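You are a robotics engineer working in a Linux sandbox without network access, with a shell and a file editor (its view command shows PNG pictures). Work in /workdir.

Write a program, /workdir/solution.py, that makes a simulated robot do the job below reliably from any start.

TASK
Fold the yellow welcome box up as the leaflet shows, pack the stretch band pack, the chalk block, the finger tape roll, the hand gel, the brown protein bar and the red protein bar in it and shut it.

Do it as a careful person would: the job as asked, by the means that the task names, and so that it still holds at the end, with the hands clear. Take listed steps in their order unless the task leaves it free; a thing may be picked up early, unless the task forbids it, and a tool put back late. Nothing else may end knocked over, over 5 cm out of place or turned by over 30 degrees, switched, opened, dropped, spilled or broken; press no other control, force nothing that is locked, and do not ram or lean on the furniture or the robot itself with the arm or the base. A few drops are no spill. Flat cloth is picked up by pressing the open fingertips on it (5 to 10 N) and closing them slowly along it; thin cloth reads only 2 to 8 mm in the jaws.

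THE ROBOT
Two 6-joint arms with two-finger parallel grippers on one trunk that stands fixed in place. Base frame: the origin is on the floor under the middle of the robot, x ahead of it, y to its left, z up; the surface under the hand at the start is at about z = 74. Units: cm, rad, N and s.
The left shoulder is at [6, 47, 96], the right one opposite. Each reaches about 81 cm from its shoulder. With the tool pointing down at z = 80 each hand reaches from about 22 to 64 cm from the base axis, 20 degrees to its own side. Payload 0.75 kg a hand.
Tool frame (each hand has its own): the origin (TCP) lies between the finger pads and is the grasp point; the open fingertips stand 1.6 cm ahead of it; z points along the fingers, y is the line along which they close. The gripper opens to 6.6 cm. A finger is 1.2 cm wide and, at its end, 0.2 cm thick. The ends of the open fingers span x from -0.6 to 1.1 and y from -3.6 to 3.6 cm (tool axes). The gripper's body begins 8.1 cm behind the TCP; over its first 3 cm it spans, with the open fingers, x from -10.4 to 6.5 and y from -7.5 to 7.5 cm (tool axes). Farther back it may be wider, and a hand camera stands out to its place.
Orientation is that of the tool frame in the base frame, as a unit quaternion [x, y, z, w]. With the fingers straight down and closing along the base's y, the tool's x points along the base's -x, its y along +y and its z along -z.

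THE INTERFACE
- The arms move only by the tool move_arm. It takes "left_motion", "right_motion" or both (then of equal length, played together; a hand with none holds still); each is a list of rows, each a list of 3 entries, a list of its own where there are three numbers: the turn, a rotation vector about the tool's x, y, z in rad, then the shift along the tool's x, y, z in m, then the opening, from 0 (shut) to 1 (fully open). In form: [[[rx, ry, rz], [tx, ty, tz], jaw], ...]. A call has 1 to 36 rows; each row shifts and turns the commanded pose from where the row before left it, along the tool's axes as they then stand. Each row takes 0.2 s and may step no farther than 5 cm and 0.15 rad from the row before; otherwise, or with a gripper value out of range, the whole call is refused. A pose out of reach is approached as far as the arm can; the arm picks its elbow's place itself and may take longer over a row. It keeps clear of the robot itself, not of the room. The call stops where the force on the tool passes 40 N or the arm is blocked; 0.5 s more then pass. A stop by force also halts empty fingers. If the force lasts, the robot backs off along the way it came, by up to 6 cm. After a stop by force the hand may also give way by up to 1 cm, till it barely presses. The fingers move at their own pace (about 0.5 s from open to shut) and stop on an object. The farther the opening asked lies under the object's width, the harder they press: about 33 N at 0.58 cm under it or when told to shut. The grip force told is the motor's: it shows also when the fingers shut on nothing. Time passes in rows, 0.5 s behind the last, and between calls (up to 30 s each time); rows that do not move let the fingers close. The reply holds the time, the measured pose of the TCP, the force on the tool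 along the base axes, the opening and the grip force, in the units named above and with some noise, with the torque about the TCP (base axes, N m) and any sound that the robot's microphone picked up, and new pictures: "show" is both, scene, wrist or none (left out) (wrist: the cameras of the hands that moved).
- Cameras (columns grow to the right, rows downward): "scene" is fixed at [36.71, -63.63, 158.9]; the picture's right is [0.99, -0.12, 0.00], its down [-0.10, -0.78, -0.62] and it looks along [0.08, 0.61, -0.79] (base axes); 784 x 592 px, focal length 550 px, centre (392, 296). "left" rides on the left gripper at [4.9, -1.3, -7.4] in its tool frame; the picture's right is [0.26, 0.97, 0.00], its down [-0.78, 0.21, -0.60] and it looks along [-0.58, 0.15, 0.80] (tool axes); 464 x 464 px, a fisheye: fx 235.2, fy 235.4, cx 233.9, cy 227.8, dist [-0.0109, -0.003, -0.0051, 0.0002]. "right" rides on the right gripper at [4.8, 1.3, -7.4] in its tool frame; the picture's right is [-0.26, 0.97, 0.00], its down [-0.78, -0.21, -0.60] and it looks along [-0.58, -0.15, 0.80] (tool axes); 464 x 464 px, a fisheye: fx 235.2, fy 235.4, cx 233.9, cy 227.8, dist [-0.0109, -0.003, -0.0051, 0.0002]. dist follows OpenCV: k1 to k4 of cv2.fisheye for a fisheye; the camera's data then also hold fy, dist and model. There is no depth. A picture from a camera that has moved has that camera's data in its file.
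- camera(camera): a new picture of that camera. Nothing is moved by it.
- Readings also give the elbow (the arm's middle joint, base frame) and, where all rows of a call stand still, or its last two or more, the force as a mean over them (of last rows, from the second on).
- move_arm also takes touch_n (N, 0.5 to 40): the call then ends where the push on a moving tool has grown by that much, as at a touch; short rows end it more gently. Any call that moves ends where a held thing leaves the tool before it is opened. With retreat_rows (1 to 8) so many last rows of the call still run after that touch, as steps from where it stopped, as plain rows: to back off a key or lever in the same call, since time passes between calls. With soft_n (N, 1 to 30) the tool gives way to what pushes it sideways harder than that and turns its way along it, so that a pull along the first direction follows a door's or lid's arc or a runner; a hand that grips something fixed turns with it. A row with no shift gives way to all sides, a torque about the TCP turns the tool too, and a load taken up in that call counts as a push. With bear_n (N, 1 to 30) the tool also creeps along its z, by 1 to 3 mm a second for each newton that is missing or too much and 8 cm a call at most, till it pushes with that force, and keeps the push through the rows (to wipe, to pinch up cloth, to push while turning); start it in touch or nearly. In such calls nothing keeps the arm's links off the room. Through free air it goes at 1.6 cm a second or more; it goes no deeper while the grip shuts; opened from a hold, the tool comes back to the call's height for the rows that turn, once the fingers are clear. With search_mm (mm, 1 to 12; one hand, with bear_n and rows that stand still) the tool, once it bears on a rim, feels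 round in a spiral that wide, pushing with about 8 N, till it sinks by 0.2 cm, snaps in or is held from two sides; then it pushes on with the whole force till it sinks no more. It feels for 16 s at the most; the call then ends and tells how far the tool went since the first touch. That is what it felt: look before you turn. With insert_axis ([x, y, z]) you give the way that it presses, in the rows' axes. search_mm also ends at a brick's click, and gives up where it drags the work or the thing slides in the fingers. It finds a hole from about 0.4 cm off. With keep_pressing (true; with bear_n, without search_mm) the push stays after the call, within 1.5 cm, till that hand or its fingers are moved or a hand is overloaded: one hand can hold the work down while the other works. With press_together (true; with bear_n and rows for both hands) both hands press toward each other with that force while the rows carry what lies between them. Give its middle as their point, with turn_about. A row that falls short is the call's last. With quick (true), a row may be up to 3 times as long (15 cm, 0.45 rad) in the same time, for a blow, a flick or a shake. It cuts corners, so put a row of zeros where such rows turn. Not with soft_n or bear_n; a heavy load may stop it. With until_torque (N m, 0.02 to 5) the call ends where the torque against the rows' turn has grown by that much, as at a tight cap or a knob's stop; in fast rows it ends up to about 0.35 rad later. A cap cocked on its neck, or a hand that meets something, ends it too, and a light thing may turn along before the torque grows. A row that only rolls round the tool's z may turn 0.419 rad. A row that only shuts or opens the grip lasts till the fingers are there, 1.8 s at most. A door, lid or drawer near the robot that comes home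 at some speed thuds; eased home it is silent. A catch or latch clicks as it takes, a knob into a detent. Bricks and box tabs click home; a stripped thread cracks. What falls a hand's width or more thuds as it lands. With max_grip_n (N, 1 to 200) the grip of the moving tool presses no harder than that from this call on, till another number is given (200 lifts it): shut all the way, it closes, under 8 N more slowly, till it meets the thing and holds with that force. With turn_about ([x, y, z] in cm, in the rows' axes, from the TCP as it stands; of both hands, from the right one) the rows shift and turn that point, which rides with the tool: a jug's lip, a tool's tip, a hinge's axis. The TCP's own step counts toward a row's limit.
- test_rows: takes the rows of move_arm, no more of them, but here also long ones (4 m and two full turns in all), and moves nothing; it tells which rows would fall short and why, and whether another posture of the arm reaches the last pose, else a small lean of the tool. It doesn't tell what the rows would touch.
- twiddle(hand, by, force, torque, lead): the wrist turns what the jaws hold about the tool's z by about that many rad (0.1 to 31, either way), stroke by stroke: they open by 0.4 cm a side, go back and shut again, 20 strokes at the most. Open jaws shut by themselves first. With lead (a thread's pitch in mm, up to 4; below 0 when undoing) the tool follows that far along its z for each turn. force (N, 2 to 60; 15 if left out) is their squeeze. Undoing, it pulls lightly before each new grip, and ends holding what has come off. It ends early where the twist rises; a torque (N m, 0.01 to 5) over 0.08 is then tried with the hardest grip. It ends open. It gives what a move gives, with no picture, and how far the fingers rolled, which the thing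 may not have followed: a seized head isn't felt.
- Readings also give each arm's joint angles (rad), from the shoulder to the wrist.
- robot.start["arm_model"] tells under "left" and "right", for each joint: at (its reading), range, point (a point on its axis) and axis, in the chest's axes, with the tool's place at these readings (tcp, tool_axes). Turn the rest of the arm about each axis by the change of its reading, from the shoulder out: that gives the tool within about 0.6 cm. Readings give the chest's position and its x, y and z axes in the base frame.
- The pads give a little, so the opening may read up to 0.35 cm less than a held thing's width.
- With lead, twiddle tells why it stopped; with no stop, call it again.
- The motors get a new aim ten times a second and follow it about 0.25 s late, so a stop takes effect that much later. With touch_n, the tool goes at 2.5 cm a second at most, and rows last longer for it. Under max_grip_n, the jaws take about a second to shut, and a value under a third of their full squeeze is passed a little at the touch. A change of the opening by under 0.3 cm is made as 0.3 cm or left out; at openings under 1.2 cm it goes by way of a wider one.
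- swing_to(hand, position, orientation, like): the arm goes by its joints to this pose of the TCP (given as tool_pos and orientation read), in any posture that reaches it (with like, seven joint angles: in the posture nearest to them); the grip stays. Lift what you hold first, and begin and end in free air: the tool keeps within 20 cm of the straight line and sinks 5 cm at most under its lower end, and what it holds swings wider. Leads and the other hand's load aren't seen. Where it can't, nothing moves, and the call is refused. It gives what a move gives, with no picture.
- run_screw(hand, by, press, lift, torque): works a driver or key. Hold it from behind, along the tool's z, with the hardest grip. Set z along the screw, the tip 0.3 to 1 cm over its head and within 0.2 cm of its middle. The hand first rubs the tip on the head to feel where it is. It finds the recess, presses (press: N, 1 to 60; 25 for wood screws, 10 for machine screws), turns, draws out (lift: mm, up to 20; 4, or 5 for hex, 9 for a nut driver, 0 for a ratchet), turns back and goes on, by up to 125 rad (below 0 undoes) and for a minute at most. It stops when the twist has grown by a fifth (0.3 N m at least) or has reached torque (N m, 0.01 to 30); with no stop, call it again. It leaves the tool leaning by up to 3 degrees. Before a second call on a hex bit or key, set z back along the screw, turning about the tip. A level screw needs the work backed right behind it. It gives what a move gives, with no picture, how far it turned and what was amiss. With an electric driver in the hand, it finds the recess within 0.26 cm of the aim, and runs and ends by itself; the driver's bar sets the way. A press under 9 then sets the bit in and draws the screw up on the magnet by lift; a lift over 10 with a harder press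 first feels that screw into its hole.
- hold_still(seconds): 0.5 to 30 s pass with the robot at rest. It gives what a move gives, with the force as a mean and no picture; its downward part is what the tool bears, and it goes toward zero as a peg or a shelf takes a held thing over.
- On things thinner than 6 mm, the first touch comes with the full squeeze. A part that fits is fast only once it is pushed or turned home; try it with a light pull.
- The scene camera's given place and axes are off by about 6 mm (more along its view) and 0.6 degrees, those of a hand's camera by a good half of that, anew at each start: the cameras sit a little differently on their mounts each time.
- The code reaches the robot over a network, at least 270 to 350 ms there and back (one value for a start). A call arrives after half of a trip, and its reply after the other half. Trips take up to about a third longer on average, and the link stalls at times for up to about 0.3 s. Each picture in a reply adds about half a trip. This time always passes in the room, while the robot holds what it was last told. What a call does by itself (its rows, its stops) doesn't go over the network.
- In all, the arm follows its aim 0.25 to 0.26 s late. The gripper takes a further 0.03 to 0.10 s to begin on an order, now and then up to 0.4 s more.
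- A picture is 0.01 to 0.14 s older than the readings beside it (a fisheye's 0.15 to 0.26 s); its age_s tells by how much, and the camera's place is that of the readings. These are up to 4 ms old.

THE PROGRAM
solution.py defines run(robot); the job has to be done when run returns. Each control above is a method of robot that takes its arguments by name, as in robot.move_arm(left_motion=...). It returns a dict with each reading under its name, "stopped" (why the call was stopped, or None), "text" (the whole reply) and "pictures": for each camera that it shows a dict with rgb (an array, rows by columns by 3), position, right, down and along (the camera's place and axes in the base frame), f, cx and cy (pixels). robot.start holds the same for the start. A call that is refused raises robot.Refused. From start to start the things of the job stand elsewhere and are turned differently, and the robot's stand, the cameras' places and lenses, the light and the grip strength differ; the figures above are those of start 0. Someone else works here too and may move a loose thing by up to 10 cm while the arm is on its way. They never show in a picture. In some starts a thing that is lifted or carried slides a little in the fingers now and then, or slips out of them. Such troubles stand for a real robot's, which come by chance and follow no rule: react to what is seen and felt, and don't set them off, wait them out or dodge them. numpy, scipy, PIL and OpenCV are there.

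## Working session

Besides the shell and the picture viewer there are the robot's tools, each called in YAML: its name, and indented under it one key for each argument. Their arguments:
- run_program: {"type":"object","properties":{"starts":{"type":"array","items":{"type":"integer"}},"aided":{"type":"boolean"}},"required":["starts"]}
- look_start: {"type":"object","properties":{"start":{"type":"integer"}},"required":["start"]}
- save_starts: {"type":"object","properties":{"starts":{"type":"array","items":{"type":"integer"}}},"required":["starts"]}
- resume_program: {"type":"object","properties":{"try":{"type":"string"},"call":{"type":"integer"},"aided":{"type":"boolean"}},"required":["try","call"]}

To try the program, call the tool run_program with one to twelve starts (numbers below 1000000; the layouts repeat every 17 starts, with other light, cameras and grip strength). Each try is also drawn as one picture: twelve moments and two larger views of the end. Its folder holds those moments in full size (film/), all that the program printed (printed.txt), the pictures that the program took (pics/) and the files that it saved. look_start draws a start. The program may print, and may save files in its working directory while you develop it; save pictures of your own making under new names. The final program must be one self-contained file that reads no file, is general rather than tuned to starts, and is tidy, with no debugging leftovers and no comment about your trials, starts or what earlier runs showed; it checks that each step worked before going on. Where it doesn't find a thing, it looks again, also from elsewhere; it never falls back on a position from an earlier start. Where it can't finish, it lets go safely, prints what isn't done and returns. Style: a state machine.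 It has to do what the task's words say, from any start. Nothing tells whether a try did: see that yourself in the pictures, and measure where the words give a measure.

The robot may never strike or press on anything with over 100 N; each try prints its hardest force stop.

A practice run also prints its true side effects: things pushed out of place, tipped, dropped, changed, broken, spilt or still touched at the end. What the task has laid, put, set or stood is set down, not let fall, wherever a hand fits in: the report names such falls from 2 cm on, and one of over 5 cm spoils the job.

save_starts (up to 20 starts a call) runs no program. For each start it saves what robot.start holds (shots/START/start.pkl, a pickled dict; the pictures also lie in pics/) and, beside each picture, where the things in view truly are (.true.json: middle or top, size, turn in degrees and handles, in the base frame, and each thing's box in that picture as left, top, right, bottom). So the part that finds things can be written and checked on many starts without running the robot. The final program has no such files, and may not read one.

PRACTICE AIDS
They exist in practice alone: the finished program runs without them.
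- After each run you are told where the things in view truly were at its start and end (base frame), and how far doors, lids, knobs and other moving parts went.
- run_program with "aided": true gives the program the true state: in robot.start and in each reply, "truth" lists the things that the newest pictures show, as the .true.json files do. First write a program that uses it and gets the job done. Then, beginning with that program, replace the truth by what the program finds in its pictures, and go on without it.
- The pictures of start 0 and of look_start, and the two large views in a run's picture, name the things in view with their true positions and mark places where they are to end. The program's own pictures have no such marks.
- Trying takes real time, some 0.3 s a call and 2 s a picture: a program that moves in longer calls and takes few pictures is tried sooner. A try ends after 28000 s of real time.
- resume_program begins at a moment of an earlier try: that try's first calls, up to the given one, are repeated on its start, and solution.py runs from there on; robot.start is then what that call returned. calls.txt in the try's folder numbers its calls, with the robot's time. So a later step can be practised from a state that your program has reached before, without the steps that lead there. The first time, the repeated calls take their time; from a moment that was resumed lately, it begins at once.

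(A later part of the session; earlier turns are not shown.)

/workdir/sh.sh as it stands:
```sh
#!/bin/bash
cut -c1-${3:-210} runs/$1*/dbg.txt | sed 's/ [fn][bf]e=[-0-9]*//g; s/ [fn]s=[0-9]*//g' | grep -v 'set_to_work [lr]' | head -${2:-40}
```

run_program:
  starts: [120,121,122,123,126,127,128,129]
  aided: true

```text
start 120: the program ran to its end; ended at 1059 s after 448 calls; force stops 0; side effects: none; picture: runs/080_start120/film.png
truly, at the start (base frame, cm): yellow welcome box middle [39.5, -3.4, 74.1], turned -168.0 degrees; stretch band pack middle [46.1, 37.8, 75.0], turned -4.0 degrees; yellow welcome box inside top [39.6, -3.6, 74.3], turned -168.0 degrees; chalk block middle [45.5, 25.7, 75.1], turned -115.0 degrees; finger tape roll middle [57.6, 28.9, 75.2], turned -113.0 degrees; hand gel middle [54.5, 21.0, 75.0], turned 3.0 degrees; brown protein bar middle [34.0, 22.1, 74.9], turned 14.0 degrees; red protein bar middle [34.3, 32.2, 74.9], turned -16.0 degrees; yellow welcome box right side middle [26.4, -6.3, 74.1], turned to 0.0 degrees (shut 90.0, open 0.0); yellow welcome box right front ear middle [24.0, 4.7, 74.1], turned to -0.0 degrees (shut 90.0, open 0.0); yellow welcome box front wall middle [37.1, 7.8, 74.1], turned to -0.0 degrees (shut 90.0, open 0.0); yellow welcome box wall top middle [36.5, 10.8, 74.1], turned to -0.0 degrees (shut 90.0, open 0.0); yellow welcome box right back ear middle [28.8, -17.3, 74.1], turned to 0.0 degrees (shut 90.0, open 0.0); yellow welcome box inner wall middle [35.8, 13.7, 74.1], turned to -0.0 degrees (shut 90.0, open 0.0); yellow welcome box back wall middle [42.0, -14.6, 74.1], turned to -0.0 degrees (shut 90.0, open 0.0); small yellow plate middle [56.5, 40.5, 78.6],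 turned 0.0 degrees
truly, at the end (base frame, cm): yellow welcome box middle [40.1, 3.9, 74.1], turned 180.0 degrees; yellow welcome box inside top [40.1, 3.7, 74.3], turned 180.0 degrees; yellow welcome box wall top middle [40.1, 12.3, 79.7], turned to 80.3 degrees (shut 90.0, open 0.0); star collar middle [45.5, 46.0, 74.9], turned -56.0 degrees; dumbbell bar middle [36.5, 52.0, 76.1], turned 89.0 degrees; yellow welcome box front wall middle [40.1, 12.6, 76.9], turned to 89.6 degrees (shut 90.0, open 0.0); yellow welcome box inner wall middle [40.1, 11.9, 77.1], turned to 98.9 degrees (shut 90.0, open 0.0); yellow welcome box lid flap middle [40.1, 11.4, 77.5], turned to 88.0 degrees (shut 90.0, open 0.0); small yellow plate middle [56.5, 40.5, 78.6], turned 0.0 degrees; medium green plate middle [56.5, 44.9, 79.6], turned 0.0 degrees; yellow welcome box back wall middle [40.0, -4.8, 76.9], turned to 87.8 degrees (shut 90.0, open 0.0); yellow welcome box right lid wing middle [30.0, 3.7, 77.6], turned to 93.6 degrees (shut 90.0, open 0.0); yellow welcome box right side middle [29.4, 4.0, 76.9], turned to 89.2 degrees (shut 90.0, open 0.0); yellow welcome box lid middle [40.1, 3.2, 79.7], turned to 91.8 degrees (shut 90.0, open 0.0); yellow welcome box left lid wing middle [50.1, 3.5, 77.6], turned to 93.6 degrees (shut 90.0, open 0.0); yellow welcome box left side middle [50.8, 3.8, 76.9], turned to 89.2 degrees (shut 90.0, open 0.0)
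truly, parts that move: yellow welcome box right side turns from 90 (shut) to 0 (open) degrees: 0 at the start, 0 to 144.1 on the way, 89.2 at the end; yellow welcome box right front ear turns from 90 (shut) to 0 (open) degrees: -0 at the start, -21.8 to 149.3 on the way, 89.6 at the end; yellow welcome box front wall turns from 90 (shut) to 0 (open) degrees: -0 at the start, -0.1 to 90 on the way, 89.6 at the end; yellow welcome box wall top turns from 90 (shut) to 0 (open) degrees: -0 at the start, -0 to 97.2 on the way, 80.3 at the end; yellow welcome box right back ear turns from 90 (shut) to 0 (open) degrees: 0 at the start, -21.7 to 149.9 on the way, 89.9 at the end; yellow welcome box inner wall turns from 90 (shut) to 0 (open) degrees: -0 at the start, -0 to 109.5 on the way, 98.9 at the end; yellow welcome box back wall turns from 90 (shut) to 0 (open) degrees: -0 at the start, -0.2 to 90.5 on the way, 87.8 at the end; yellow welcome box right lid wing turns from 90 (shut) to 0 (open) degrees: 0 at the start, 0 to 158.9 on the way, 93.6 at the end
#448 The box is folded, packed and shut.

start 121: the program ran to its end; ended at 1060 s after 435 calls; force stops 0; side effects: none; picture: runs/080_start121/film.png
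truly, at the start (base frame, cm): yellow welcome box middle [42.3, -2.7, 74.1], turned -162.0 degrees; stretch band pack middle [48.1, 33.9, 75.0], turned -21.0 degrees; yellow welcome box inside top [42.3, -2.8, 74.3], turned -162.0 degrees; chalk block middle [46.2, 24.3, 75.1], turned -89.0 degrees; finger tape roll middle [62.1, 32.2, 75.2], turned -65.0 degrees; hand gel middle [55.4, 22.6, 75.0], turned -15.0 degrees; brown protein bar middle [33.9, 21.5, 74.9], turned 15.0 degrees; red protein bar middle [35.2, 31.1, 74.9], turned 14.0 degrees; yellow welcome box right front ear middle [26.1, 3.9, 74.1], turned to -0.0 degrees (shut 90.0, open 0.0); yellow welcome box right side middle [29.5, -6.8, 74.1], turned to 0.0 degrees (shut 90.0, open 0.0); yellow welcome box front wall middle [38.8, 8.2, 74.1], turned to -0.0 degrees (shut 90.0, open 0.0); yellow welcome box wall top middle [37.8, 11.1, 74.1], turned to -0.0 degrees (shut 90.0, open 0.0); yellow welcome box inner wall middle [36.9, 14.0, 74.1], turned to -0.0 degrees (shut 90.0, open 0.0); yellow welcome box right back ear middle [33.0, -17.5, 74.1], turned to 0.0 degrees (shut 90.0, open 0.0); yellow welcome box back wall middle [45.8, -13.6, 74.1], turned to -0.0 degrees (shut 90.0, open 0.0); yellow welcome box left front ear middle [51.6, 12.2, 74.1], turned to -0.0 degrees (shut 90.0, open 0.0)
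truly, at the end (base frame, cm): yellow welcome box inside top [40.7, 3.7, 74.3], turned -179.0 degrees; yellow welcome box wall top middle [40.6, 12.2, 79.7], turned to 84.0 degrees (shut 90.0, open 0.0); star collar middle [45.5, 46.0, 74.9], turned -56.0 degrees; yellow welcome box front wall middle [40.6, 12.6, 76.9], turned to 89.5 degrees (shut 90.0, open 0.0); dumbbell bar middle [36.5, 52.0, 76.1], turned 89.0 degrees; yellow welcome box inner wall middle [40.6, 11.9, 77.0], turned to 95.2 degrees (shut 90.0, open 0.0); yellow welcome box lid flap middle [40.6, 11.4, 76.9], turned to 86.1 degrees (shut 90.0, open 0.0); small yellow plate middle [56.5, 40.5, 78.6], turned 0.0 degrees; medium green plate middle [56.5, 44.9, 79.6], turned 0.0 degrees; large red plate middle [56.5, 49.3, 80.3], turned 0.0 degrees; yellow welcome box lid middle [40.8, 3.2, 79.4], turned to 93.8 degrees (shut 90.0, open 0.0); yellow welcome box back wall middle [40.9, -4.9, 76.9], turned to 87.8 degrees (shut 90.0, open 0.0); yellow welcome box right side middle [30.1, 3.7, 76.9], turned to 89.6 degrees (shut 90.0, open 0.0); yellow welcome box right lid wing middle [30.6, 3.3, 77.3], turned to 90.9 degrees (shut 90.0, open 0.0); large red plate middle [56.5, 53.7, 80.3], turned 0.0 degrees; yellow welcome box left side middle [51.4, 4.0, 76.9], turned to 89.6 degrees (shut 90.0, open 0.0)
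truly, parts that move: yellow welcome box right front ear turns from 90 (shut) to 0 (open) degrees: -0 at the start, -22.6 to 149.6 on the way, 89.6 at the end; yellow welcome box right side turns from 90 (shut) to 0 (open) degrees: 0 at the start, 0 to 144.4 on the way, 89.6 at the end; yellow welcome box front wall turns from 90 (shut) to 0 (open) degrees: -0 at the start, -0.1 to 89.9 on the way, 89.5 at the end; yellow welcome box wall top turns from 90 (shut) to 0 (open) degrees: -0 at the start, -0 to 97.3 on the way, 84 at the end; yellow welcome box inner wall turns from 90 (shut) to 0 (open) degrees: -0 at the start, -0 to 108.2 on the way, 95.2 at the end; yellow welcome box right back ear turns from 90 (shut) to 0 (open) degrees: 0 at the start, -22.6 to 148.9 on the way, 89.5 at the end; yellow welcome box back wall turns from 90 (shut) to 0 (open) degrees: -0 at the start, -0.1 to 90.5 on the way, 87.8 at the end; yellow welcome box left front ear turns from 90 (shut) to 0 (open) degrees: -0 at the start, -18.8 to 150.7 on the way, 89.6 at the end
#435 The box is folded, packed and shut.

start 122: the program ran to its end; ended at 662 s after 265 calls; force stops 0; side effects: none; picture: runs/080_start122/film.png
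truly, at the start (base frame, cm): yellow welcome box middle [48.1, -2.6, 74.1], turned -173.0 degrees; stretch band pack middle [48.2, 34.0, 75.0], turned -4.0 degrees; yellow welcome box inside top [48.2, -2.8, 74.3], turned -173.0 degrees; chalk block middle [46.3, 25.7, 75.1], turned -90.0 degrees; finger tape roll middle [58.4, 33.1, 75.2], turned -111.0 degrees; hand gel middle [54.7, 25.3, 75.0], turned 11.0 degrees; brown protein bar middle [35.7, 26.8, 74.9], turned 11.0 degrees; red protein bar middle [36.2, 33.7, 74.9], turned -3.0 degrees; yellow welcome box right side middle [34.8, -4.3, 74.1], turned to 0.0 degrees (shut 90.0, open 0.0); yellow welcome box right back ear middle [36.3, -15.5, 74.1], turned to 0.0 degrees (shut 90.0, open 0.0); yellow welcome box right front ear middle [33.4, 6.9, 74.1], turned to -0.0 degrees (shut 90.0, open 0.0); yellow welcome box back wall middle [49.6, -13.9, 74.1], turned to -0.0 degrees (shut 90.0, open 0.0); yellow welcome box front wall middle [46.7, 8.7, 74.1], turned to -0.0 degrees (shut 90.0, open 0.0); yellow welcome box wall top middle [46.3, 11.8, 74.1], turned to -0.0 degrees (shut 90.0, open 0.0); yellow welcome box inner wall middle [45.9, 14.8, 74.1], turned to -0.0 degrees (shut 90.0, open 0.0); yellow welcome box right lid wing middle [38.7, -26.6, 74.1], turned to 0.0 degrees (shut 90.0, open 0.0)
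truly, at the end (base frame, cm): yellow welcome box middle [39.5, -3.6, 74.2], turned -166.0 degrees; stretch band pack middle [48.2, 34.0, 75.0], turned -4.0 degrees; yellow welcome box inside top [39.5, -3.7, 74.3], turned -166.0 degrees; chalk block middle [46.3, 25.7, 75.1], turned -90.0 degrees; finger tape roll middle [58.4, 33.1, 75.2], turned -111.0 degrees; hand gel middle [54.7, 25.3, 75.0], turned 11.0 degrees; brown protein bar middle [35.7, 26.8, 74.9], turned 11.0 degrees; red protein bar middle [36.2, 33.7, 74.9], turned -3.0 degrees; yellow welcome box right lid wing middle [32.9, -28.5, 74.2], turned to 0.3 degrees (shut 90.0, open 0.0); yellow welcome box lid middle [44.8, -25.2, 74.1], turned to 0.1 degrees (shut 90.0, open 0.0); yellow welcome box lid flap middle [47.3, -35.4, 74.2], turned to 0.5 degrees (shut 90.0, open 0.0); yellow welcome box right back ear middle [33.9, -13.6, 77.0], turned to 88.6 degrees (shut 90.0, open 0.0); star collar middle [45.5, 46.0, 74.9], turned -56.0 degrees; dumbbell bar middle [36.5, 52.0, 76.1], turned 89.0 degrees; yellow welcome box back wall middle [42.2, -14.7, 74.2], turned to -0.1 degrees (shut 90.0, open 0.0); small yellow plate middle [56.5, 40.5, 78.6], turned 0.0 degrees
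truly, parts that move: yellow welcome box right side turns from 90 (shut) to 0 (open) degrees: 0 at the start, 0 to 146.4 on the way, 88.3 at the end; yellow welcome box right back ear turns from 90 (shut) to 0 (open) degrees: 0 at the start, -27.9 to 150.2 on the way, 88.6 at the end; yellow welcome box right front ear turns from 90 (shut) to 0 (open) degrees: -0 at the start, -27.9 to 150.4 on the way, 89.6 at the end; yellow welcome box back wall turns from 90 (shut) to 0 (open) degrees: -0 at the start, -0.2 to 1.9 on the way, -0.1 at the end; yellow welcome box front wall turns from 90 (shut) to 0 (open) degrees: -0 at the start, -0.1 to 90 on the way, 89.7 at the end; yellow welcome box wall top turns from 90 (shut) to 0 (open) degrees: -0 at the start, -0 to 97.6 on the way, 70.1 at the end; yellow welcome box inner wall turns from 90 (shut) to 0 (open) degrees: -0 at the start, -0 to 109.6 on the way, 107.4 at the end; yellow welcome box right lid wing turns from 90 (shut) to 0 (open) degrees: 0 at the start, 0 to 0.4 on the way, 0.3 at the end
#184 roll_front: the front wall springs open again
#214 lock_front: the front wall is not locked
#226 lock_front: the front wall is not locked
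#238 lock_front: the front wall is not locked
#250 lock_front: the front wall is not locked
#262 lock_front: the front wall is not locked
#264 Not done: the box is not folded up; the stretch band pack is not packed; the chalk block is not packed; the finger tape roll is not packed; the hand gel is not packed; the brown protein bar is not packed; the red protein bar is not packed; the lid is not shut

start 123: the program ran to its end; ended at 1142 s after 475 calls; force stops 0; side effects: none; picture: runs/080_start123/film.png
truly, at the start (base frame, cm): yellow welcome box middle [41.6, -0.7, 74.1], turned -153.0 degrees; stretch band pack middle [45.7, 34.3, 75.0], turned 7.0 degrees; yellow welcome box inside top [41.7, -0.9, 74.3], turned -153.0 degrees; chalk block middle [45.3, 26.7, 75.1], turned -86.0 degrees; finger tape roll middle [56.2, 34.0, 75.2], turned -110.0 degrees; hand gel middle [54.9, 24.8, 75.0], turned -5.0 degrees; brown protein bar middle [32.7, 25.2, 74.9], turned 7.0 degrees; red protein bar middle [34.0, 33.0, 74.9], turned -22.0 degrees; dumbbell bar middle [36.5, 52.0, 76.1], turned 89.0 degrees; star collar middle [45.5, 46.0, 74.9], turned -56.0 degrees; medium green plate middle [56.5, 44.9, 79.6], turned 0.0 degrees; large red plate middle [56.5, 49.3, 80.3], turned 0.0 degrees; star collar middle [45.5, 57.0, 74.9], turned -90.0 degrees; small yellow plate middle [56.5, 40.5, 78.6], turned 0.0 degrees; yellow welcome box right front ear middle [24.6, 3.3, 74.1], turned to -0.0 degrees (shut 90.0, open 0.0); large red plate middle [56.5, 53.7, 80.3], turned 0.0 degrees
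truly, at the end (base frame, cm): yellow welcome box inside top [39.7, 5.1, 74.3], turned 179.0 degrees; yellow welcome box wall top middle [39.8, 13.7, 79.7], turned to 84.1 degrees (shut 90.0, open 0.0); yellow welcome box front wall middle [39.8, 14.0, 76.9], turned to 89.5 degrees (shut 90.0, open 0.0); yellow welcome box inner wall middle [39.8, 13.3, 77.0], turned to 95.1 degrees (shut 90.0, open 0.0); dumbbell bar middle [36.5, 52.0, 76.1], turned 89.0 degrees; star collar middle [45.5, 46.0, 74.9], turned -56.0 degrees; yellow welcome box lid flap middle [39.8, 12.8, 76.8], turned to 85.7 degrees (shut 90.0, open 0.0); small yellow plate middle [56.5, 40.5, 78.6], turned -90.0 degrees; medium green plate middle [56.5, 44.9, 79.6], turned 0.0 degrees; yellow welcome box right side middle [29.0, 5.5, 76.9], turned to 89.6 degrees (shut 90.0, open 0.0); yellow welcome box right lid wing middle [29.5, 5.0, 77.2], turned to 91.6 degrees (shut 90.0, open 0.0); yellow welcome box lid middle [39.7, 4.6, 79.4], turned to 94.2 degrees (shut 90.0, open 0.0); large red plate middle [56.5, 49.3, 80.3], turned 0.0 degrees; star collar middle [45.5, 57.0, 74.9], turned -90.0 degrees; yellow welcome box back wall middle [39.6, -3.5, 76.9], turned to 87.8 degrees (shut 90.0, open 0.0); large red plate middle [56.5, 53.7, 80.3], turned 0.0 degrees
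truly, parts that move: yellow welcome box right front ear turns from 90 (shut) to 0 (open) degrees: -0 at the start, -26.3 to 149.3 on the way, 89.6 at the end; yellow welcome box right lid wing turns from 90 (shut) to 0 (open) degrees: 0 at the start, 0 to 155.4 on the way, 91.6 at the end; yellow welcome box right back ear turns from 90 (shut) to 0 (open) degrees: 0 at the start, -11.7 to 150.8 on the way, 89.6 at the end; yellow welcome box lid turns from 90 (shut) to 0 (open) degrees: 0 at the start, -1.1 to 94.2 on the way, 94.2 at the end; yellow welcome box lid flap turns from 90 (shut) to 0 (open) degrees: 0 at the start, 0 to 119.1 on the way, 85.7 at the end; yellow welcome box back wall turns from 90 (shut) to 0 (open) degrees: -0 at the start, -0.6 to 90.4 on the way, 87.8 at the end; yellow welcome box front wall turns from 90 (shut) to 0 (open) degrees: -0 at the start, -0.1 to 89.9 on the way, 89.5 at the end; yellow welcome box left side turns from 90 (shut) to 0 (open) degrees: 0 at the start, 0 to 143.9 on the way, 89.6 at the end
#323 STOP stopped in row 6 (left hand): the held thing left the tool; the commanded pose is now the measured one
#323 pack: an arm was stopped
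#409 pack: the jaws miss the brown protein bar
#475 The box is folded, packed and shut.

start 126: the program ran to its end; ended at 1152 s after 479 calls; force stops 0; side effects: none; picture: runs/080_start126/film.png
truly, at the start (base frame, cm): yellow welcome box middle [43.3, -2.3, 74.1], turned -161.0 degrees; stretch band pack middle [45.7, 35.3, 75.0], turned -3.0 degrees; yellow welcome box inside top [43.4, -2.5, 74.3], turned -161.0 degrees; chalk block middle [46.3, 26.9, 75.1], turned -69.0 degrees; finger tape roll middle [57.0, 33.7, 75.2], turned -85.0 degrees; brown protein bar middle [32.2, 24.2, 74.9], turned -3.0 degrees; red protein bar middle [33.2, 32.2, 74.9], turned 8.0 degrees; yellow welcome box right side middle [30.7, -6.7, 74.1], turned to 0.0 degrees (shut 90.0, open 0.0); yellow welcome box right front ear middle [27.0, 3.9, 74.1], turned to -0.0 degrees (shut 90.0, open 0.0); yellow welcome box front wall middle [39.6, 8.5, 74.1], turned to -0.0 degrees (shut 90.0, open 0.0); yellow welcome box right back ear middle [34.4, -17.3, 74.1], turned to 0.0 degrees (shut 90.0, open 0.0); yellow welcome box wall top middle [38.6, 11.4, 74.1], turned to -0.0 degrees (shut 90.0, open 0.0); yellow welcome box back wall middle [47.1, -13.1, 74.1], turned to -0.0 degrees (shut 90.0, open 0.0); yellow welcome box inner wall middle [37.6, 14.3, 74.1], turned to -0.0 degrees (shut 90.0, open 0.0); dumbbell bar middle [36.5, 52.0, 76.1], turned 89.0 degrees; yellow welcome box left side middle [56.0, 2.1, 74.1], turned to 0.0 degrees (shut 90.0, open 0.0)
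truly, at the end (base frame, cm): yellow welcome box inside top [41.4, 3.9, 74.3], turned -179.0 degrees; yellow welcome box wall top middle [41.2, 12.4, 79.7], turned to 83.0 degrees (shut 90.0, open 0.0); star collar middle [45.5, 46.0, 74.9], turned -56.0 degrees; yellow welcome box front wall middle [41.2, 12.8, 76.9], turned to 89.5 degrees (shut 90.0, open 0.0); dumbbell bar middle [36.5, 52.0, 76.1], turned 89.0 degrees; yellow welcome box inner wall middle [41.2, 12.1, 77.0], turned to 96.2 degrees (shut 90.0, open 0.0); yellow welcome box lid flap middle [41.3, 11.6, 77.4], turned to 87.7 degrees (shut 90.0, open 0.0); small yellow plate middle [56.5, 40.5, 78.6], turned 0.0 degrees; medium green plate middle [56.5, 44.9, 79.6], turned 0.0 degrees; large red plate middle [56.5, 49.3, 80.3], turned 0.0 degrees; yellow welcome box lid middle [41.4, 3.4, 79.7], turned to 92.0 degrees (shut 90.0, open 0.0); yellow welcome box right lid wing middle [31.3, 3.6, 77.5], turned to 91.7 degrees (shut 90.0, open 0.0); yellow welcome box right side middle [30.7, 3.9, 76.9], turned to 89.3 degrees (shut 90.0, open 0.0); yellow welcome box back wall middle [41.5, -4.7, 76.9], turned to 87.7 degrees (shut 90.0, open 0.0); star collar middle [45.5, 57.0, 74.9], turned -90.0 degrees; large red plate middle [56.5, 53.7, 80.3], turned 0.0 degrees
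truly, parts that move: yellow welcome box right side turns from 90 (shut) to 0 (open) degrees: 0 at the start, 0 to 144.1 on the way, 89.3 at the end; yellow welcome box right front ear turns from 90 (shut) to 0 (open) degrees: -0 at the start, -21.7 to 149.2 on the way, 89.6 at the end; yellow welcome box front wall turns from 90 (shut) to 0 (open) degrees: -0 at the start, -0.1 to 90 on the way, 89.5 at the end; yellow welcome box right back ear turns from 90 (shut) to 0 (open) degrees: 0 at the start, -21.6 to 150.4 on the way, 89.7 at the end; yellow welcome box wall top turns from 90 (shut) to 0 (open) degrees: -0 at the start, -0 to 97.2 on the way, 83 at the end; yellow welcome box back wall turns from 90 (shut) to 0 (open) degrees: -0 at the start, -0.1 to 90.5 on the way, 87.7 at the end; yellow welcome box inner wall turns from 90 (shut) to 0 (open) degrees: -0 at the start, -0 to 109.8 on the way, 96.2 at the end; yellow welcome box left side turns from 90 (shut) to 0 (open) degrees: 0 at the start, 0 to 142.1 on the way, 89.3 at the end
#210 roll_front: the front wall springs open again
#479 The box is folded, packed and shut.

start 127: the program ran to its end; ended at 555 s after 226 calls; force stops 0; side effects: none; picture: runs/080_start127/film.png
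truly, at the start (base frame, cm): yellow welcome box middle [43.6, -0.5, 74.1], turned 166.0 degrees; stretch band pack middle [48.9, 32.4, 75.0], turned -4.0 degrees; yellow welcome box inside top [43.5, -0.6, 74.3], turned 166.0 degrees; chalk block middle [46.0, 25.7, 75.1], turned -91.0 degrees; finger tape roll middle [63.7, 31.4, 75.2], turned -91.0 degrees; hand gel middle [55.2, 24.8, 75.0], turned -8.0 degrees; brown protein bar middle [32.6, 24.9, 74.9], turned 7.0 degrees; red protein bar middle [35.8, 32.0, 74.9], turned -12.0 degrees; yellow welcome box right side middle [30.6, 2.8, 74.1], turned to 0.0 degrees (shut 90.0, open 0.0); yellow welcome box right back ear middle [27.9, -8.2, 74.1], turned to 0.0 degrees (shut 90.0, open 0.0); dumbbell bar middle [36.5, 52.0, 76.1], turned 89.0 degrees; yellow welcome box right front ear middle [33.3, 13.7, 74.1], turned to -0.0 degrees (shut 90.0, open 0.0); star collar middle [45.5, 46.0, 74.9], turned -56.0 degrees; medium green plate middle [56.5, 44.9, 79.6], turned 0.0 degrees; yellow welcome box back wall middle [40.8, -11.6, 74.1], turned to -0.0 degrees (shut 90.0, open 0.0); large red plate middle [56.5, 49.3, 80.3], turned 0.0 degrees
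truly, at the end (base frame, cm): yellow welcome box middle [39.3, -3.4, 74.2], turned -166.0 degrees; stretch band pack middle [48.9, 32.4, 75.0], turned -4.0 degrees; yellow welcome box inside top [39.3, -3.5, 74.3], turned -166.0 degrees; chalk block middle [46.0, 25.7, 75.1], turned -91.0 degrees; finger tape roll middle [63.7, 31.4, 75.2], turned -91.0 degrees; hand gel middle [55.2, 24.8, 75.0], turned -8.0 degrees; brown protein bar middle [32.6, 24.9, 74.9], turned 7.0 degrees; red protein bar middle [35.8, 32.0, 74.9], turned -12.0 degrees; yellow welcome box right lid wing middle [32.6, -28.3, 74.2], turned to 0.2 degrees (shut 90.0, open 0.0); yellow welcome box lid middle [44.5, -25.1, 74.1], turned to 0.1 degrees (shut 90.0, open 0.0); yellow welcome box lid flap middle [47.0, -35.2, 74.2], turned to 0.2 degrees (shut 90.0, open 0.0); yellow welcome box right back ear middle [33.7, -13.4, 77.0], turned to 88.2 degrees (shut 90.0, open 0.0); star collar middle [45.5, 46.0, 74.9], turned -56.0 degrees; dumbbell bar middle [36.5, 52.0, 76.1], turned 89.0 degrees; yellow welcome box back wall middle [42.0, -14.5, 74.2], turned to -0.1 degrees (shut 90.0, open 0.0); small yellow plate middle [56.5, 40.5, 78.6], turned 0.0 degrees
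truly, parts that move: yellow welcome box right side turns from 90 (shut) to 0 (open) degrees: 0 at the start, 0 to 144.5 on the way, 88.3 at the end; yellow welcome box right back ear turns from 90 (shut) to 0 (open) degrees: 0 at the start, -22.6 to 149.5 on the way, 88.2 at the end; yellow welcome box right front ear turns from 90 (shut) to 0 (open) degrees: -0 at the start, -22.7 to 149.7 on the way, 89.6 at the end; yellow welcome box back wall turns from 90 (shut) to 0 (open) degrees: -0 at the start, -0.1 to 0.2 on the way, -0.1 at the end; yellow welcome box lid flap turns from 90 (shut) to 0 (open) degrees: 0 at the start, 0 to 0.3 on the way, 0.2 at the end; yellow welcome box lid turns from 90 (shut) to 0 (open) degrees: 0 at the start, -0.1 to 0.1 on the way, 0.1 at the end; yellow welcome box right lid wing turns from 90 (shut) to 0 (open) degrees: 0 at the start, 0 to 0.3 on the way, 0.2 at the end; yellow welcome box left lid wing turns from 90 (shut) to 0 (open) degrees: 0 at the start, 0 to 0.2 on the way, 0.2 at the end
#176 lock_front: the front wall is not locked
#188 lock_front: the front wall is not locked
#200 lock_front: the front wall is not locked
#212 lock_front: the front wall is not locked
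#222 lock_front: the front wall is not locked
#224 Not done: the box is not folded up; the stretch band pack is not packed; the chalk block is not packed; the finger tape roll is not packed; the hand gel is not packed; the brown protein bar is not packed; the red protein bar is not packed; the lid is not shut

start 128: the program ran to its end; ended at 1058 s after 439 calls; force stops 0; side effects: none; picture: runs/080_start128/film.png
truly, at the start (base frame, cm): yellow welcome box middle [44.1, -3.3, 74.1], turned 172.0 degrees; stretch band pack middle [48.9, 32.7, 75.0], turned 0.0 degrees; yellow welcome box inside top [44.0, -3.5, 74.3], turned 172.0 degrees; chalk block middle [47.9, 25.7, 75.1], turned -93.0 degrees; finger tape roll middle [61.7, 34.5, 75.2], turned -74.0 degrees; hand gel middle [61.6, 24.9, 75.0], turned -11.0 degrees; brown protein bar middle [36.1, 23.7, 74.9], turned 6.0 degrees; red protein bar middle [36.7, 33.8, 74.9], turned 6.0 degrees; yellow welcome box right side middle [30.8, -1.5, 74.1], turned to 0.0 degrees (shut 90.0, open 0.0); yellow welcome box right back ear middle [29.3, -12.7, 74.1], turned to 0.0 degrees (shut 90.0, open 0.0); yellow welcome box back wall middle [42.5, -14.6, 74.1], turned to -0.0 degrees (shut 90.0, open 0.0); yellow welcome box right front ear middle [32.3, 9.6, 74.1], turned to -0.0 degrees (shut 90.0, open 0.0); yellow welcome box front wall middle [45.6, 8.0, 74.1], turned to -0.0 degrees (shut 90.0, open 0.0); yellow welcome box wall top middle [46.0, 11.1, 74.1], turned to -0.0 degrees (shut 90.0, open 0.0); dumbbell bar middle [36.5, 52.0, 76.1], turned 89.0 degrees; yellow welcome box right lid wing middle [28.8, -24.1, 74.1], turned to 0.0 degrees (shut 90.0, open 0.0)
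truly, at the end (base frame, cm): yellow welcome box inside top [41.5, 4.2, 74.3], turned 178.0 degrees; yellow welcome box wall top middle [41.8, 12.7, 79.7], turned to 82.4 degrees (shut 90.0, open 0.0); yellow welcome box front wall middle [41.8, 13.0, 76.9], turned to 89.5 degrees (shut 90.0, open 0.0); star collar middle [45.5, 46.0, 74.9], turned -56.0 degrees; yellow welcome box inner wall middle [41.8, 12.3, 77.0], turned to 96.8 degrees (shut 90.0, open 0.0); yellow welcome box lid flap middle [41.7, 11.9, 76.9], turned to 86.0 degrees (shut 90.0, open 0.0); dumbbell bar middle [36.5, 52.0, 76.1], turned 89.0 degrees; small yellow plate middle [56.5, 40.5, 78.6], turned 0.0 degrees; medium green plate middle [56.5, 44.9, 79.6], turned 0.0 degrees; yellow welcome box right side middle [30.8, 4.7, 76.9], turned to 89.6 degrees (shut 90.0, open 0.0); large red plate middle [56.5, 49.3, 80.3], turned 0.0 degrees; yellow welcome box right lid wing middle [31.3, 4.3, 77.3], turned to 90.4 degrees (shut 90.0, open 0.0); yellow welcome box lid middle [41.5, 3.6, 79.4], turned to 93.8 degrees (shut 90.0, open 0.0); yellow welcome box back wall middle [41.2, -4.4, 76.9], turned to 87.8 degrees (shut 90.0, open 0.0); star collar middle [45.5, 57.0, 74.9], turned -90.0 degrees; large red plate middle [56.5, 53.7, 80.3], turned 0.0 degrees
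truly, parts that move: yellow welcome box right side turns from 90 (shut) to 0 (open) degrees: 0 at the start, 0 to 144.2 on the way, 89.6 at the end; yellow welcome box right back ear turns from 90 (shut) to 0 (open) degrees: 0 at the start, -22 to 150.3 on the way, 89.5 at the end; yellow welcome box back wall turns from 90 (shut) to 0 (open) degrees: -0 at the start, -1.2 to 90.4 on the way, 87.8 at the end; yellow welcome box right front ear turns from 90 (shut) to 0 (open) degrees: -0 at the start, -22 to 148.9 on the way, 89.6 at the end; yellow welcome box front wall turns from 90 (shut) to 0 (open) degrees: -0 at the start, -0.1 to 91 on the way, 89.5 at the end; yellow welcome box wall top turns from 90 (shut) to 0 (open) degrees: -0 at the start, -0 to 97.6 on the way, 82.4 at the end; yellow welcome box right lid wing turns from 90 (shut) to 0 (open) degrees: 0 at the start, 0 to 153.6 on the way, 90.4 at the end; yellow welcome box lid flap turns from 90 (shut) to 0 (open) degrees: 0 at the start, 0 to 119.5 on the way, 86 at the end
#338 pack: the finger tape roll has moved
#439 The box is folded, packed and shut.

start 129: the program ran to its end; ended at 1064 s after 437 calls; force stops 0; side effects: none; picture: runs/080_start129/film.png
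truly, at the start (base frame, cm): yellow welcome box middle [41.7, 0.0, 74.1], turned -157.0 degrees; stretch band pack middle [48.4, 33.2, 75.0], turned 3.0 degrees; yellow welcome box inside top [41.8, -0.1, 74.3], turned -157.0 degrees; chalk block middle [45.5, 26.0, 75.1], turned -97.0 degrees; finger tape roll middle [59.5, 31.9, 75.2], turned -92.0 degrees; hand gel middle [55.0, 24.2, 75.0], turned 7.0 degrees; brown protein bar middle [32.7, 26.4, 74.9], turned -17.0 degrees; red protein bar middle [34.9, 34.2, 74.9], turned -5.0 degrees; yellow welcome box right side middle [29.3, -5.1, 74.1], turned to 0.0 degrees (shut 90.0, open 0.0); yellow welcome box right front ear middle [25.0, 5.3, 74.1], turned to -0.0 degrees (shut 90.0, open 0.0); large red plate middle [56.5, 49.3, 80.3], turned 0.0 degrees; medium green plate middle [56.5, 44.9, 79.6], turned 0.0 degrees; yellow welcome box front wall middle [37.3, 10.6, 74.1], turned to -0.0 degrees (shut 90.0, open 0.0); star collar middle [45.5, 46.0, 74.9], turned -56.0 degrees; dumbbell bar middle [36.5, 52.0, 76.1], turned 89.0 degrees; small yellow plate middle [56.5, 40.5, 78.6], turned 0.0 degrees
truly, at the end (base frame, cm): yellow welcome box middle [40.2, 4.3, 74.1], turned -180.0 degrees; yellow welcome box inside top [40.2, 4.2, 74.3], turned -180.0 degrees; yellow welcome box wall top middle [40.1, 12.7, 79.7], turned to 81.3 degrees (shut 90.0, open 0.0); yellow welcome box front wall middle [40.1, 13.0, 76.9], turned to 89.6 degrees (shut 90.0, open 0.0); dumbbell bar middle [36.5, 52.0, 76.1], turned 89.0 degrees; star collar middle [45.5, 46.0, 74.9], turned -56.0 degrees; yellow welcome box inner wall middle [40.1, 12.3, 77.0], turned to 98.4 degrees (shut 90.0, open 0.0); yellow welcome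 box lid flap middle [40.1, 11.9, 76.8], turned to 85.3 degrees (shut 90.0, open 0.0); small yellow plate middle [56.5, 40.5, 78.6], turned 0.0 degrees; medium green plate middle [56.5, 44.9, 79.6], turned 0.0 degrees; yellow welcome box right side middle [29.5, 4.2, 76.9], turned to 89.6 degrees (shut 90.0, open 0.0); large red plate middle [56.5, 49.3, 80.3], turned 0.0 degrees; yellow welcome box right lid wing middle [30.1, 3.8, 77.2], turned to 92.1 degrees (shut 90.0, open 0.0); yellow welcome box back wall middle [40.3, -4.4, 76.9], turned to 87.9 degrees (shut 90.0, open 0.0); yellow welcome box lid middle [40.2, 3.6, 79.4], turned to 93.9 degrees (shut 90.0, open 0.0); star collar middle [45.5, 57.0, 74.9], turned -90.0 degrees
truly, parts that move: yellow welcome box right side turns from 90 (shut) to 0 (open) degrees: 0 at the start, 0 to 144.3 on the way, 89.6 at the end; yellow welcome box right front ear turns from 90 (shut) to 0 (open) degrees: -0 at the start, -22.2 to 150 on the way, 89.6 at the end; yellow welcome box front wall turns from 90 (shut) to 0 (open) degrees: -0 at the start, -0.1 to 90 on the way, 89.6 at the end; yellow welcome box right lid wing turns from 90 (shut) to 0 (open) degrees: 0 at the start, 0 to 156.2 on the way, 92.1 at the end; yellow welcome box right back ear turns from 90 (shut) to 0 (open) degrees: 0 at the start, -22.2 to 150.6 on the way, 89.8 at the end; yellow welcome box lid turns from 90 (shut) to 0 (open) degrees: 0 at the start, -1.1 to 93.9 on the way, 93.9 at the end; yellow welcome box lid flap turns from 90 (shut) to 0 (open) degrees: 0 at the start, 0 to 119 on the way, 85.3 at the end; yellow welcome box back wall turns from 90 (shut) to 0 (open) degrees: -0 at the start, -0.2 to 90.4 on the way, 87.9 at the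 end
#437 The box is folded, packed and shut.
```

```bash
cd /workdir; for r in 122 127; do echo "--- $r"; sed -n '/MARK raise_front/,$p' runs/080_start$r/dbg.txt | cut -c1-170 | sed 's/ [fn][bf]e=[-0-9]*//g; s/ [fn]s=[0-9]*//g' | grep -v 'set_to_work [lr]\|start_flap\|fold_flap' | head -48; done
```

```text
--- 122
== MARK raise_front #143 t=407
#143   choose set_to_work [0, 20, 0, 1, 33, 22, 60, 15] [2.7  1.93] 2.0s
#149   V [40.58 -4.65] 13.6 q 0.98 {} T 40.4 -4.6 14/0
#161   V [40.58 -4.82] 13.8 q 0.95 0.94 {'front': 40} T 40.4 -4.7 14/0 front=39 inner=17 rim=3
== MARK roll_front #161 t=455
#161   choose set_to_work [0, 5, 33, 10, 60, 15] [3.18 2.32] 2.2s
#167   V [40.56 -4.6 ] 13.5 q 0.88 {} T 40.4 -4.6 14/0 inner=17 rim=3
#168 roll_front l d [-0.13 -0.04  0.18] F [-3.  4.  4.] op 0.00 
#169 roll_front l d [-0.02  0.31 -0.11] F [-1.  3. 12.] op 2.54 
#171 roll_front l d [-0.19  0.45 -0.46] F [ 2. -1.  7.] op 2.89 
#172 clamp_front l d [ 0.16 -0.34  0.68] F [ 1. -3.  8.] op 2.22 
#173 clamp_front l d [ 0.01  0.02 -0.02] F [ 0.  0. 18.] op 2.22 
#174 clamp_front l d [ 0.06 -0.32  0.65] F [ 1. -3. 12.] op 2.11 
#175 clamp_front l d [ 0.05 -0.01 -0.13] F [ 3. -3. 20.] op 2.15 
#176 clamp_front l d [ 0.01 -0.27  0.51] F [-1. -1.  7.] op 1.91 
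#177 clamp_front l d [ 0.    0.02 -0.01] F [ 3. -6. 16.] op 1.95 
#178 clamp_front l d [ 0.06 -0.22  0.51] F [ 0. -3. 13.] op 1.79 
#179 clamp_front l d [ 0.01  0.06 -0.17] F [ 4. -7. 18.] op 1.87 
#180 roll_front l d [-0.07  0.68 -0.78] F [ 1. -2.  1.] op 6.59 
#184   V [40.5  -4.52] 13.3 q 0.78 0.76 0.55 0.8 0.96 0.98 {'front': 50, 'inner': 62} T 40.2 -4.4 13/0 front=50 inner=49 rim=55
!! #184 roll_front: the front wall springs open again
#188   V [40.43 -4.5 ] 13.3 q 0.79 0.75 0.56 0.81 0.98 0.96 {'front': 50, 'inner': 62} T 40.2 -4.4 13/0 front=50 inner=49 rim=55
== MARK roll_front2 #188 t=522
#188   choose set_to_work [0, 0, 25, 10, 0, 15] [3.2  1.66] 0.6s
#193   V [40.32 -4.4 ] 13.8 q 0.82 {} T 40.2 -4.4 13/0 front=50 inner=49 rim=55
#194 roll_front l d [-0.07  0.08  0.31] F [-3.  4.  4.] op 6.59 
#195 roll_front l d [-0.04  0.05 -0.59] F [-1.  3.  5.] op 2.30 
#197 roll_front l d [-0.49  0.71 -1.09] F [-1.  3.  3.] op 2.73 
#198 clamp_front l d [ 0.34 -0.53  0.47] F [-2.  3.  0.] op 1.21 
#199 clamp_front l d [-0.24  0.27 -0.53] F [ 3. -2.  5.] op 1.05 
#200 clamp_front l d [-0.1  -0.01  0.45] F [ 3. -4. -4.] op 0.82 
#201 clamp_front l d [-0.18  0.2  -0.32] F [ 2. -3.  0.] op 0.86 
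#202 roll_front l d [-0.02  0.    0.15] F [ 0. -1. -4.] op 6.55 
#206   V [39.9  -3.75] 13.6 q 0.89 0.87 0.93 0.92 0.89 0.87 {'front': 96, 'inner': 90} T 39.8 -4.0 13/0 front=90 inner=108 rim=70
== MARK lock_front #206 t=566
#208   V [39.94 -4.08] 13.3 q 0.9 {} T 39.8 -4.0 13/0 front=90 inner=108 rim=70
#209 lock_front l d [0.08 0.23 0.08] F [-5.  8.  0.] op 0.00 
#212 lock_front l d [0.08 0.07 0.23] F [ 3. -4. 29.] op 0.00 
#213 lock_front l d [ 0.04  0.04 -0.41] F [ 0. -0. -4.] op 0.00 
!! #214 lock_front: the front wall is not locked
#218   V [39.81 -3.62] 13.7 q 0.89 0.86 0.93 0.94 0.89 0.86 {'front': 96, 'inner': 90} T 39.7 -3.9 13/0 front=90 inner=108 rim=70
== MARK lock_front2 #218 t=585
#220   V [39.85 -3.91] 13.3 q 0.89 {} T 39.7 -3.9 13/0 front=90 inner=108 rim=70
#221 lock_front l d [0.04 0.17 0.11] F [-6.  9.  0.] op 0.00 
#224 lock_front l d [-0.06  0.08  0.23] F [ 1. -2. 27.] op 0.00 
#225 lock_front l d [-0.08  0.15 -0.45] F [ 0. -0. -4.] op 0.00 
!! #226 lock_front: the front wall is not locked
#230   V [39.88 -3.95] 13.3 q 0.89 0.87 0.98 0.99 0.89 0.87 {'front': 88, 'inner': 90} T 39.6 -3.8 14/0 front=90 inner=108 rim=70
--- 127
== MARK raise_front #132 t=373
#132   choose set_to_work [0, 20, 0, 1, 33, 22, 60, 15] [2.7  1.81] 2.5s
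#138   V [39.4  -4.45] 13.6 q 0.97 {} T 39.6 -4.3 14/0
#150   V [39.35 -4.54] 13.8 q 0.97 0.98 {'front': 42} T 39.5 -4.4 14/0 front=42 inner=13 rim=4
== MARK roll_front #150 t=419
#150   choose set_to_work [0, 0, 24, 10, 0, 15] [3.26 1.92] 1.3s
#156   V [39.49 -4.46] 13.8 q 0.9 {} T 39.5 -4.4 14/0 inner=13 rim=4
#157 roll_front l d [0.09 0.19 0.12] F [-3.  3.  3.] op 0.00 
#158 roll_front l d [0.04 0.01 0.69] F [-6. 10. 22.] op 2.43 
#160 roll_front l d [-0.18  0.47 -0.72] F [ 2. -1.  7.] op 2.66 
#161 clamp_front l d [ 0.2  -0.45  0.35] F [ 2. -2.  2.] op 1.52 
#162 clamp_front l d [-0.01  0.04 -0.01] F [ 4. -6. 11.] op 1.48 
#163 clamp_front l d [0.2  0.11 0.29] F [ 5. -8. -3.] op 0.84 
#164 clamp_front l d [-0.07  0.08  0.01] F [ 5. -7.  7.] op 0.84 
#165 roll_front l d [-0.04  0.14  0.23] F [-3.  5. -0.] op 6.61 
#168   V [39.29 -3.49] 13.4 q 0.81 0.87 0.88 0.9 0.88 0.86 {'front': 96, 'inner': 90} T 39.6 -3.9 13/0 front=90 inner=109 rim=70
== MARK lock_front #168 t=466
#170   V [39.42 -3.9 ] 13.3 q 0.9 {} T 39.6 -3.9 13/0 front=90 inner=109 rim=70
#171 lock_front l d [ 0.04  0.1  -0.27] F [-5.  8.  1.] op 0.00 
#174 lock_front l d [-0.01 -0.04  0.25] F [ 3. -5. 23.] op 0.00 
#175 lock_front l d [ 0.05 -0.16  0.05] F [-1. -0. -4.] op 0.00 
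!! #176 lock_front: the front wall is not locked
#180   V [39.47 -3.96] 13.2 q 0.77 0.88 0.99 0.99 0.85 0.87 {'front': 88, 'inner': 90} T 39.6 -3.8 13/0 front=90 inner=108 rim=70
== MARK lock_front2 #180 t=484
#182   V [39.35 -3.89] 13.5 q 0.88 {} T 39.6 -3.8 13/0 front=90 inner=108 rim=70
#183 lock_front l d [0.09 0.18 0.14] F [ 1. -1.  1.] op 0.00 
#186 lock_front l d [ 0.06 -0.21  0.24] F [ 2. -4. 26.] op 0.00 
#187 lock_front l d [-0.02 -0.12 -0.06] F [-1.  0. -3.] op 0.00 
!! #188 lock_front: the front wall is not locked
#192   V [39.41 -3.9 ] 13.2 q 0.79 0.88 0.99 0.99 0.86 0.89 {'front': 88, 'inner': 90} T 39.6 -3.8 13/0 front=90 inner=108 rim=70
== MARK lock_front3 #192 t=501
#194   V [39.38 -3.84] 13.4 q 0.9 {} T 39.6 -3.8 13/0 front=90 inner=108 rim=70
#195 lock_front l d [ 0.23  0.13 -0.05] F [ 1. -2.  2.] op 0.00 
#198 lock_front l d [0.09 0.03 0.21] F [ 1. -1. 25.] op 0.00 
#199 lock_front l d [-0.1   0.24 -0.25] F [ 0.  1. -4.] op 0.00 
!! #200 lock_front: the front wall is not locked
#204   V [39.31 -3.7 ] 13.4 q 0.78 0.87 0.99 1.0 0.85 0.86 {'front': 88, 'inner': 90} T 39.4 -3.6 13/0 front=90 inner=108 rim=70
== MARK lock_front4 #204 t=519
#206   V [39.26 -3.58] 13.5 q 0.9 {} T 39.4 -3.6 13/0 front=90 inner=108 rim=70
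#207 lock_front l d [0.09 0.16 0.05] F [ 1. -2.  2.] op 0.00 
#210 lock_front l d [-0.11 -0.14  0.21] F [ 1. -1. 28.] op 0.00 
#211 lock_front l d [-0.31 -0.01  0.  ] F [-0.  2. -2.] op 0.00 
!! #212 lock_front: the front wall is not locked
#216   V [39.26 -3.56] 13.3 q 0.79 0.88 0.99 0.99 0.87 0.85 {'front': 90, 'inner': 90} T 39.4 -3.5 14/0 front=90 inner=108 rim=70
== MARK lock_front5 #216 t=537
#218   V [39.22 -3.56] 13.6 q 0.9 {} T 39.4 -3.5 14/0 front=90 inner=108 rim=70
#219 lock_front l d [ 0.01 -0.04 -0.04] F [-1.  1.  2.] op 0.00 
#220 lock_front l d [ 0.07 -0.05  0.23] F [ 2. -3. 27.] op 0.00 
```

```bash
cd /workdir; for r in 120 121 123 126 128 129; do echo "--- $r"; sed -n '/MARK roll_front/,/MARK crease_lid_flaps/p' runs/080_start$r/dbg.txt | cut -c1-170 | sed 's/ [fn][bf]e=[-0-9]*//g; s/ [fn]s=[0-9]*//g' | grep  'clamp_front\|  V\|heard\|lock_front l\|!!' | head -28; done
```

```text
--- 120
#194   V [40.36 -4.83] 10.5 q 0.68 {} T 40.3 -4.6 11/0 inner=16 rim=2
#199 clamp_front l d [ 0.22 -0.42  0.67] F [ 4. -7.  1.] op 1.71 
#200 clamp_front l d [-0.01  0.03  0.  ] F [ 5. -8. 11.] op 1.71 
#201 clamp_front l d [ 0.05 -0.28  0.57] F [ 4. -8.  3.] op 0.81 
#202 heard: click, click
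#202 clamp_front l d [-0.01  0.07 -0.11] F [ 5. -9. 10.] op 0.87 
#206   V [40.41 -4.35] 9.9 q 0.8 0.91 0.92 0.93 0.9 0.89 {'front': 94, 'inner': 90} T 40.4 -4.7 10/0 front=90 inner=99 rim=80
--- 121
#166   V [40.69 -4.47] 9.8 q 0.85 {} T 40.6 -4.6 10/0 inner=16 rim=3
#171 clamp_front l d [ 0.29 -0.4   0.37] F [ 2. -3.  5.] op 1.52 
#172 clamp_front l d [-0.    0.02 -0.02] F [ 3. -4. 13.] op 1.55 
#173 clamp_front l d [0.04 0.16 0.27] F [ 3. -5. -2.] op 0.84 
#174 clamp_front l d [-0.09  0.18 -0.05] F [-1. -1.  6.] op 0.87 
#179   V [40.96 -4.16] 9.8 q 0.77 0.87 0.91 0.89 0.86 0.87 {'front': 88, 'inner': 62} T 40.8 -4.2 10/0 front=90 inner=104 rim=76
#181   V [40.91 -3.99] 9.9 q 0.88 {} T 40.8 -4.2 10/0 front=90 inner=104 rim=76
#182 lock_front l d [0.01 0.15 0.16] F [ 0. -0.  2.] op 0.00 
#185 heard: click, click
#185 lock_front l d [-0.16 -0.21  0.23] F [ 2. -2. 26.] op 0.00 
#186 lock_front l d [-0.3  -0.14 -0.08] F [-0.  0. -3.] op 0.00 
--- 123
#184   V [40.15 -5.52] 10.8 q 0.79 {} T 38.9 -5.4 10/0 inner=16 rim=3
#189 clamp_front l d [ 0.25 -0.14  0.34] F [ 5. -7. -2.] op 0.84 
#190 clamp_front l d [-0.19  0.42 -0.32] F [ 1. -2.  4.] op 0.88 
#194   V [40.34 -5.35] 10.3 q 0.82 0.88 0.97 0.98 0.91 0.86 {'front': 87, 'inner': 90} T 39.0 -5.2 10/0 front=90 inner=102 rim=76
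#196   V [40.26 -5.17] 10.4 q 0.88 {} T 39.0 -5.2 10/0 front=90 inner=102 rim=76
#197 lock_front l d [0.13 0.23 0.1 ] F [ 0. -1.  2.] op 0.00 
#200 heard: click, click
#200 lock_front l d [-0.04  0.07  0.19] F [ 3. -5. 27.] op 0.00 
#201 lock_front l d [-0.11  0.09 -0.17] F [ 0. -1. -3.] op 0.00 
--- 126
#193   V [40.02 -4.53] 12.7 q 0.98 {} T 40.3 -5.1 12/0 inner=14 rim=3
#198 clamp_front l d [ 0.25 -0.33  0.42] F [  6. -10.  -3.] op 2.18 
#199 clamp_front l d [-0.07  0.14 -0.02] F [  6. -10.   5.] op 2.16 
#200 clamp_front l d [ 0.17 -0.15  0.43] F [ 4. -8. -1.] op 1.94 
#201 clamp_front l d [-0.07  0.06 -0.02] F [ 3. -5.  7.] op 1.94 
#202 clamp_front l d [ 0.03 -0.08  0.42] F [-3.  2. 10.] op 1.82 
#203 clamp_front l d [ 0.01  0.   -0.21] F [-1. -1. 18.] op 1.87 
#204 clamp_front l d [ 0.08 -0.09  0.21] F [ 0. -2. 12.] op 1.66 
#205 clamp_front l d [-0.05  0.01 -0.46] F [ 0. -2. 16.] op 1.75 
#210   V [39.99 -4.6 ] 13.0 q 0.81 0.78 0.69 0.78 0.99 0.94 {'front': 52, 'inner': 62} T 40.3 -4.7 13/0 front=50 inner=54 rim=55
!! #210 roll_front: the front wall springs open again
#214   V [39.97 -4.58] 13.0 q 0.82 0.78 0.71 0.74 0.98 0.98 {'front': 52, 'inner': 62} T 40.3 -4.7 13/0 front=50 inner=54 rim=55
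#219   V [39.91 -3.97] 13.2 q 0.8 {} T 40.3 -4.7 13/0 front=50 inner=54 rim=55
#224 clamp_front l d [ 0.19 -0.33  0.25] F [ 5. -7. -3.] op 0.85 
#225 clamp_front l d [-0.17  0.21 -0.19] F [ 3. -5.  4.] op 0.88 
#230   V [39.83 -4.23] 13.4 q 0.89 0.99 0.98 0.98 0.89 0.99 {'front': 88, 'inner': 62} T 40.2 -4.2 13/0 front=90 inner=104 rim=75
#232   V [39.76 -3.95] 13.4 q 0.87 {} T 40.2 -4.2 13/0 front=90 inner=104 rim=75
#233 lock_front l d [0.19 0.13 0.19] F [ 1. -1.  2.] op 0.00 
#236 heard: click, click
#236 lock_front l d [ 0.03  0.07 -0.12] F [ 3. -5. 21.] op 0.00 
#237 lock_front l d [ 0.08  0.12 -0.11] F [-1.  0. -3.] op 0.00 
--- 128
#165   V [40.13 -4.31] 13.2 q 0.8 {} T 40.5 -4.5 13/0 inner=16 rim=2
#170 clamp_front l d [ 0.22 -0.37  0.81] F [ 3. -5. -2.] op 0.82 
#171 clamp_front l d [-0.23  0.37 -0.46] F [ 1. -1.  2.] op 0.88 
#175   V [40.1  -4.43] 13.5 q 0.81 0.89 0.93 0.78 0.87 0.88 {'front': 86, 'inner': 62} T 40.7 -4.6 13/0 front=90 inner=104 rim=74
#177   V [40.1  -4.16] 13.2 q 0.9 {} T 40.7 -4.6 13/0 front=90 inner=104 rim=74
#178 lock_front l d [ 0.14  0.05 -0.22] F [-0.  1.  2.] op 0.00 
#181 heard: click, click
#181 lock_front l d [-0.13 -0.22  0.16] F [ 5. -8. 22.] op 0.00 
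#182 lock_front l d [-0.22  0.08  0.09] F [ 0.  0. -3.] op 0.00 
--- 129
#185   V [39.07 -5.5 ] 12.4 q 0.91 {} T 38.6 -5.0 13/0 inner=17 rim=2
#190 clamp_front l d [ 0.19 -0.3   0.69] F [ 4. -6. -1.] op 1.65 
#191 clamp_front l d [-0.03  0.12 -0.11] F [ 3. -5.  7.] op 1.65 
#192 clamp_front l d [ 0.13 -0.2   0.57] F [ 1. -3.  7.] op 1.16 
#193 clamp_front l d [0.   0.03 0.01] F [ 1. -2. 14.] op 1.19 
#194 clamp_front l d [ 0.04 -0.16  0.52] F [ 0. -2. 14.] op 0.82 
#195 heard: click, click
#195 clamp_front l d [-0.15  0.38 -1.29] F [ 2. -5. 13.] op 0.89 
#199   V [39.82 -6.58] 12.0 q 0.85 0.91 0.9 0.94 0.59 0.97 {'front': 89, 'inner': 62} T 39.1 -6.3 13/0 front=90 inner=98 rim=82
```

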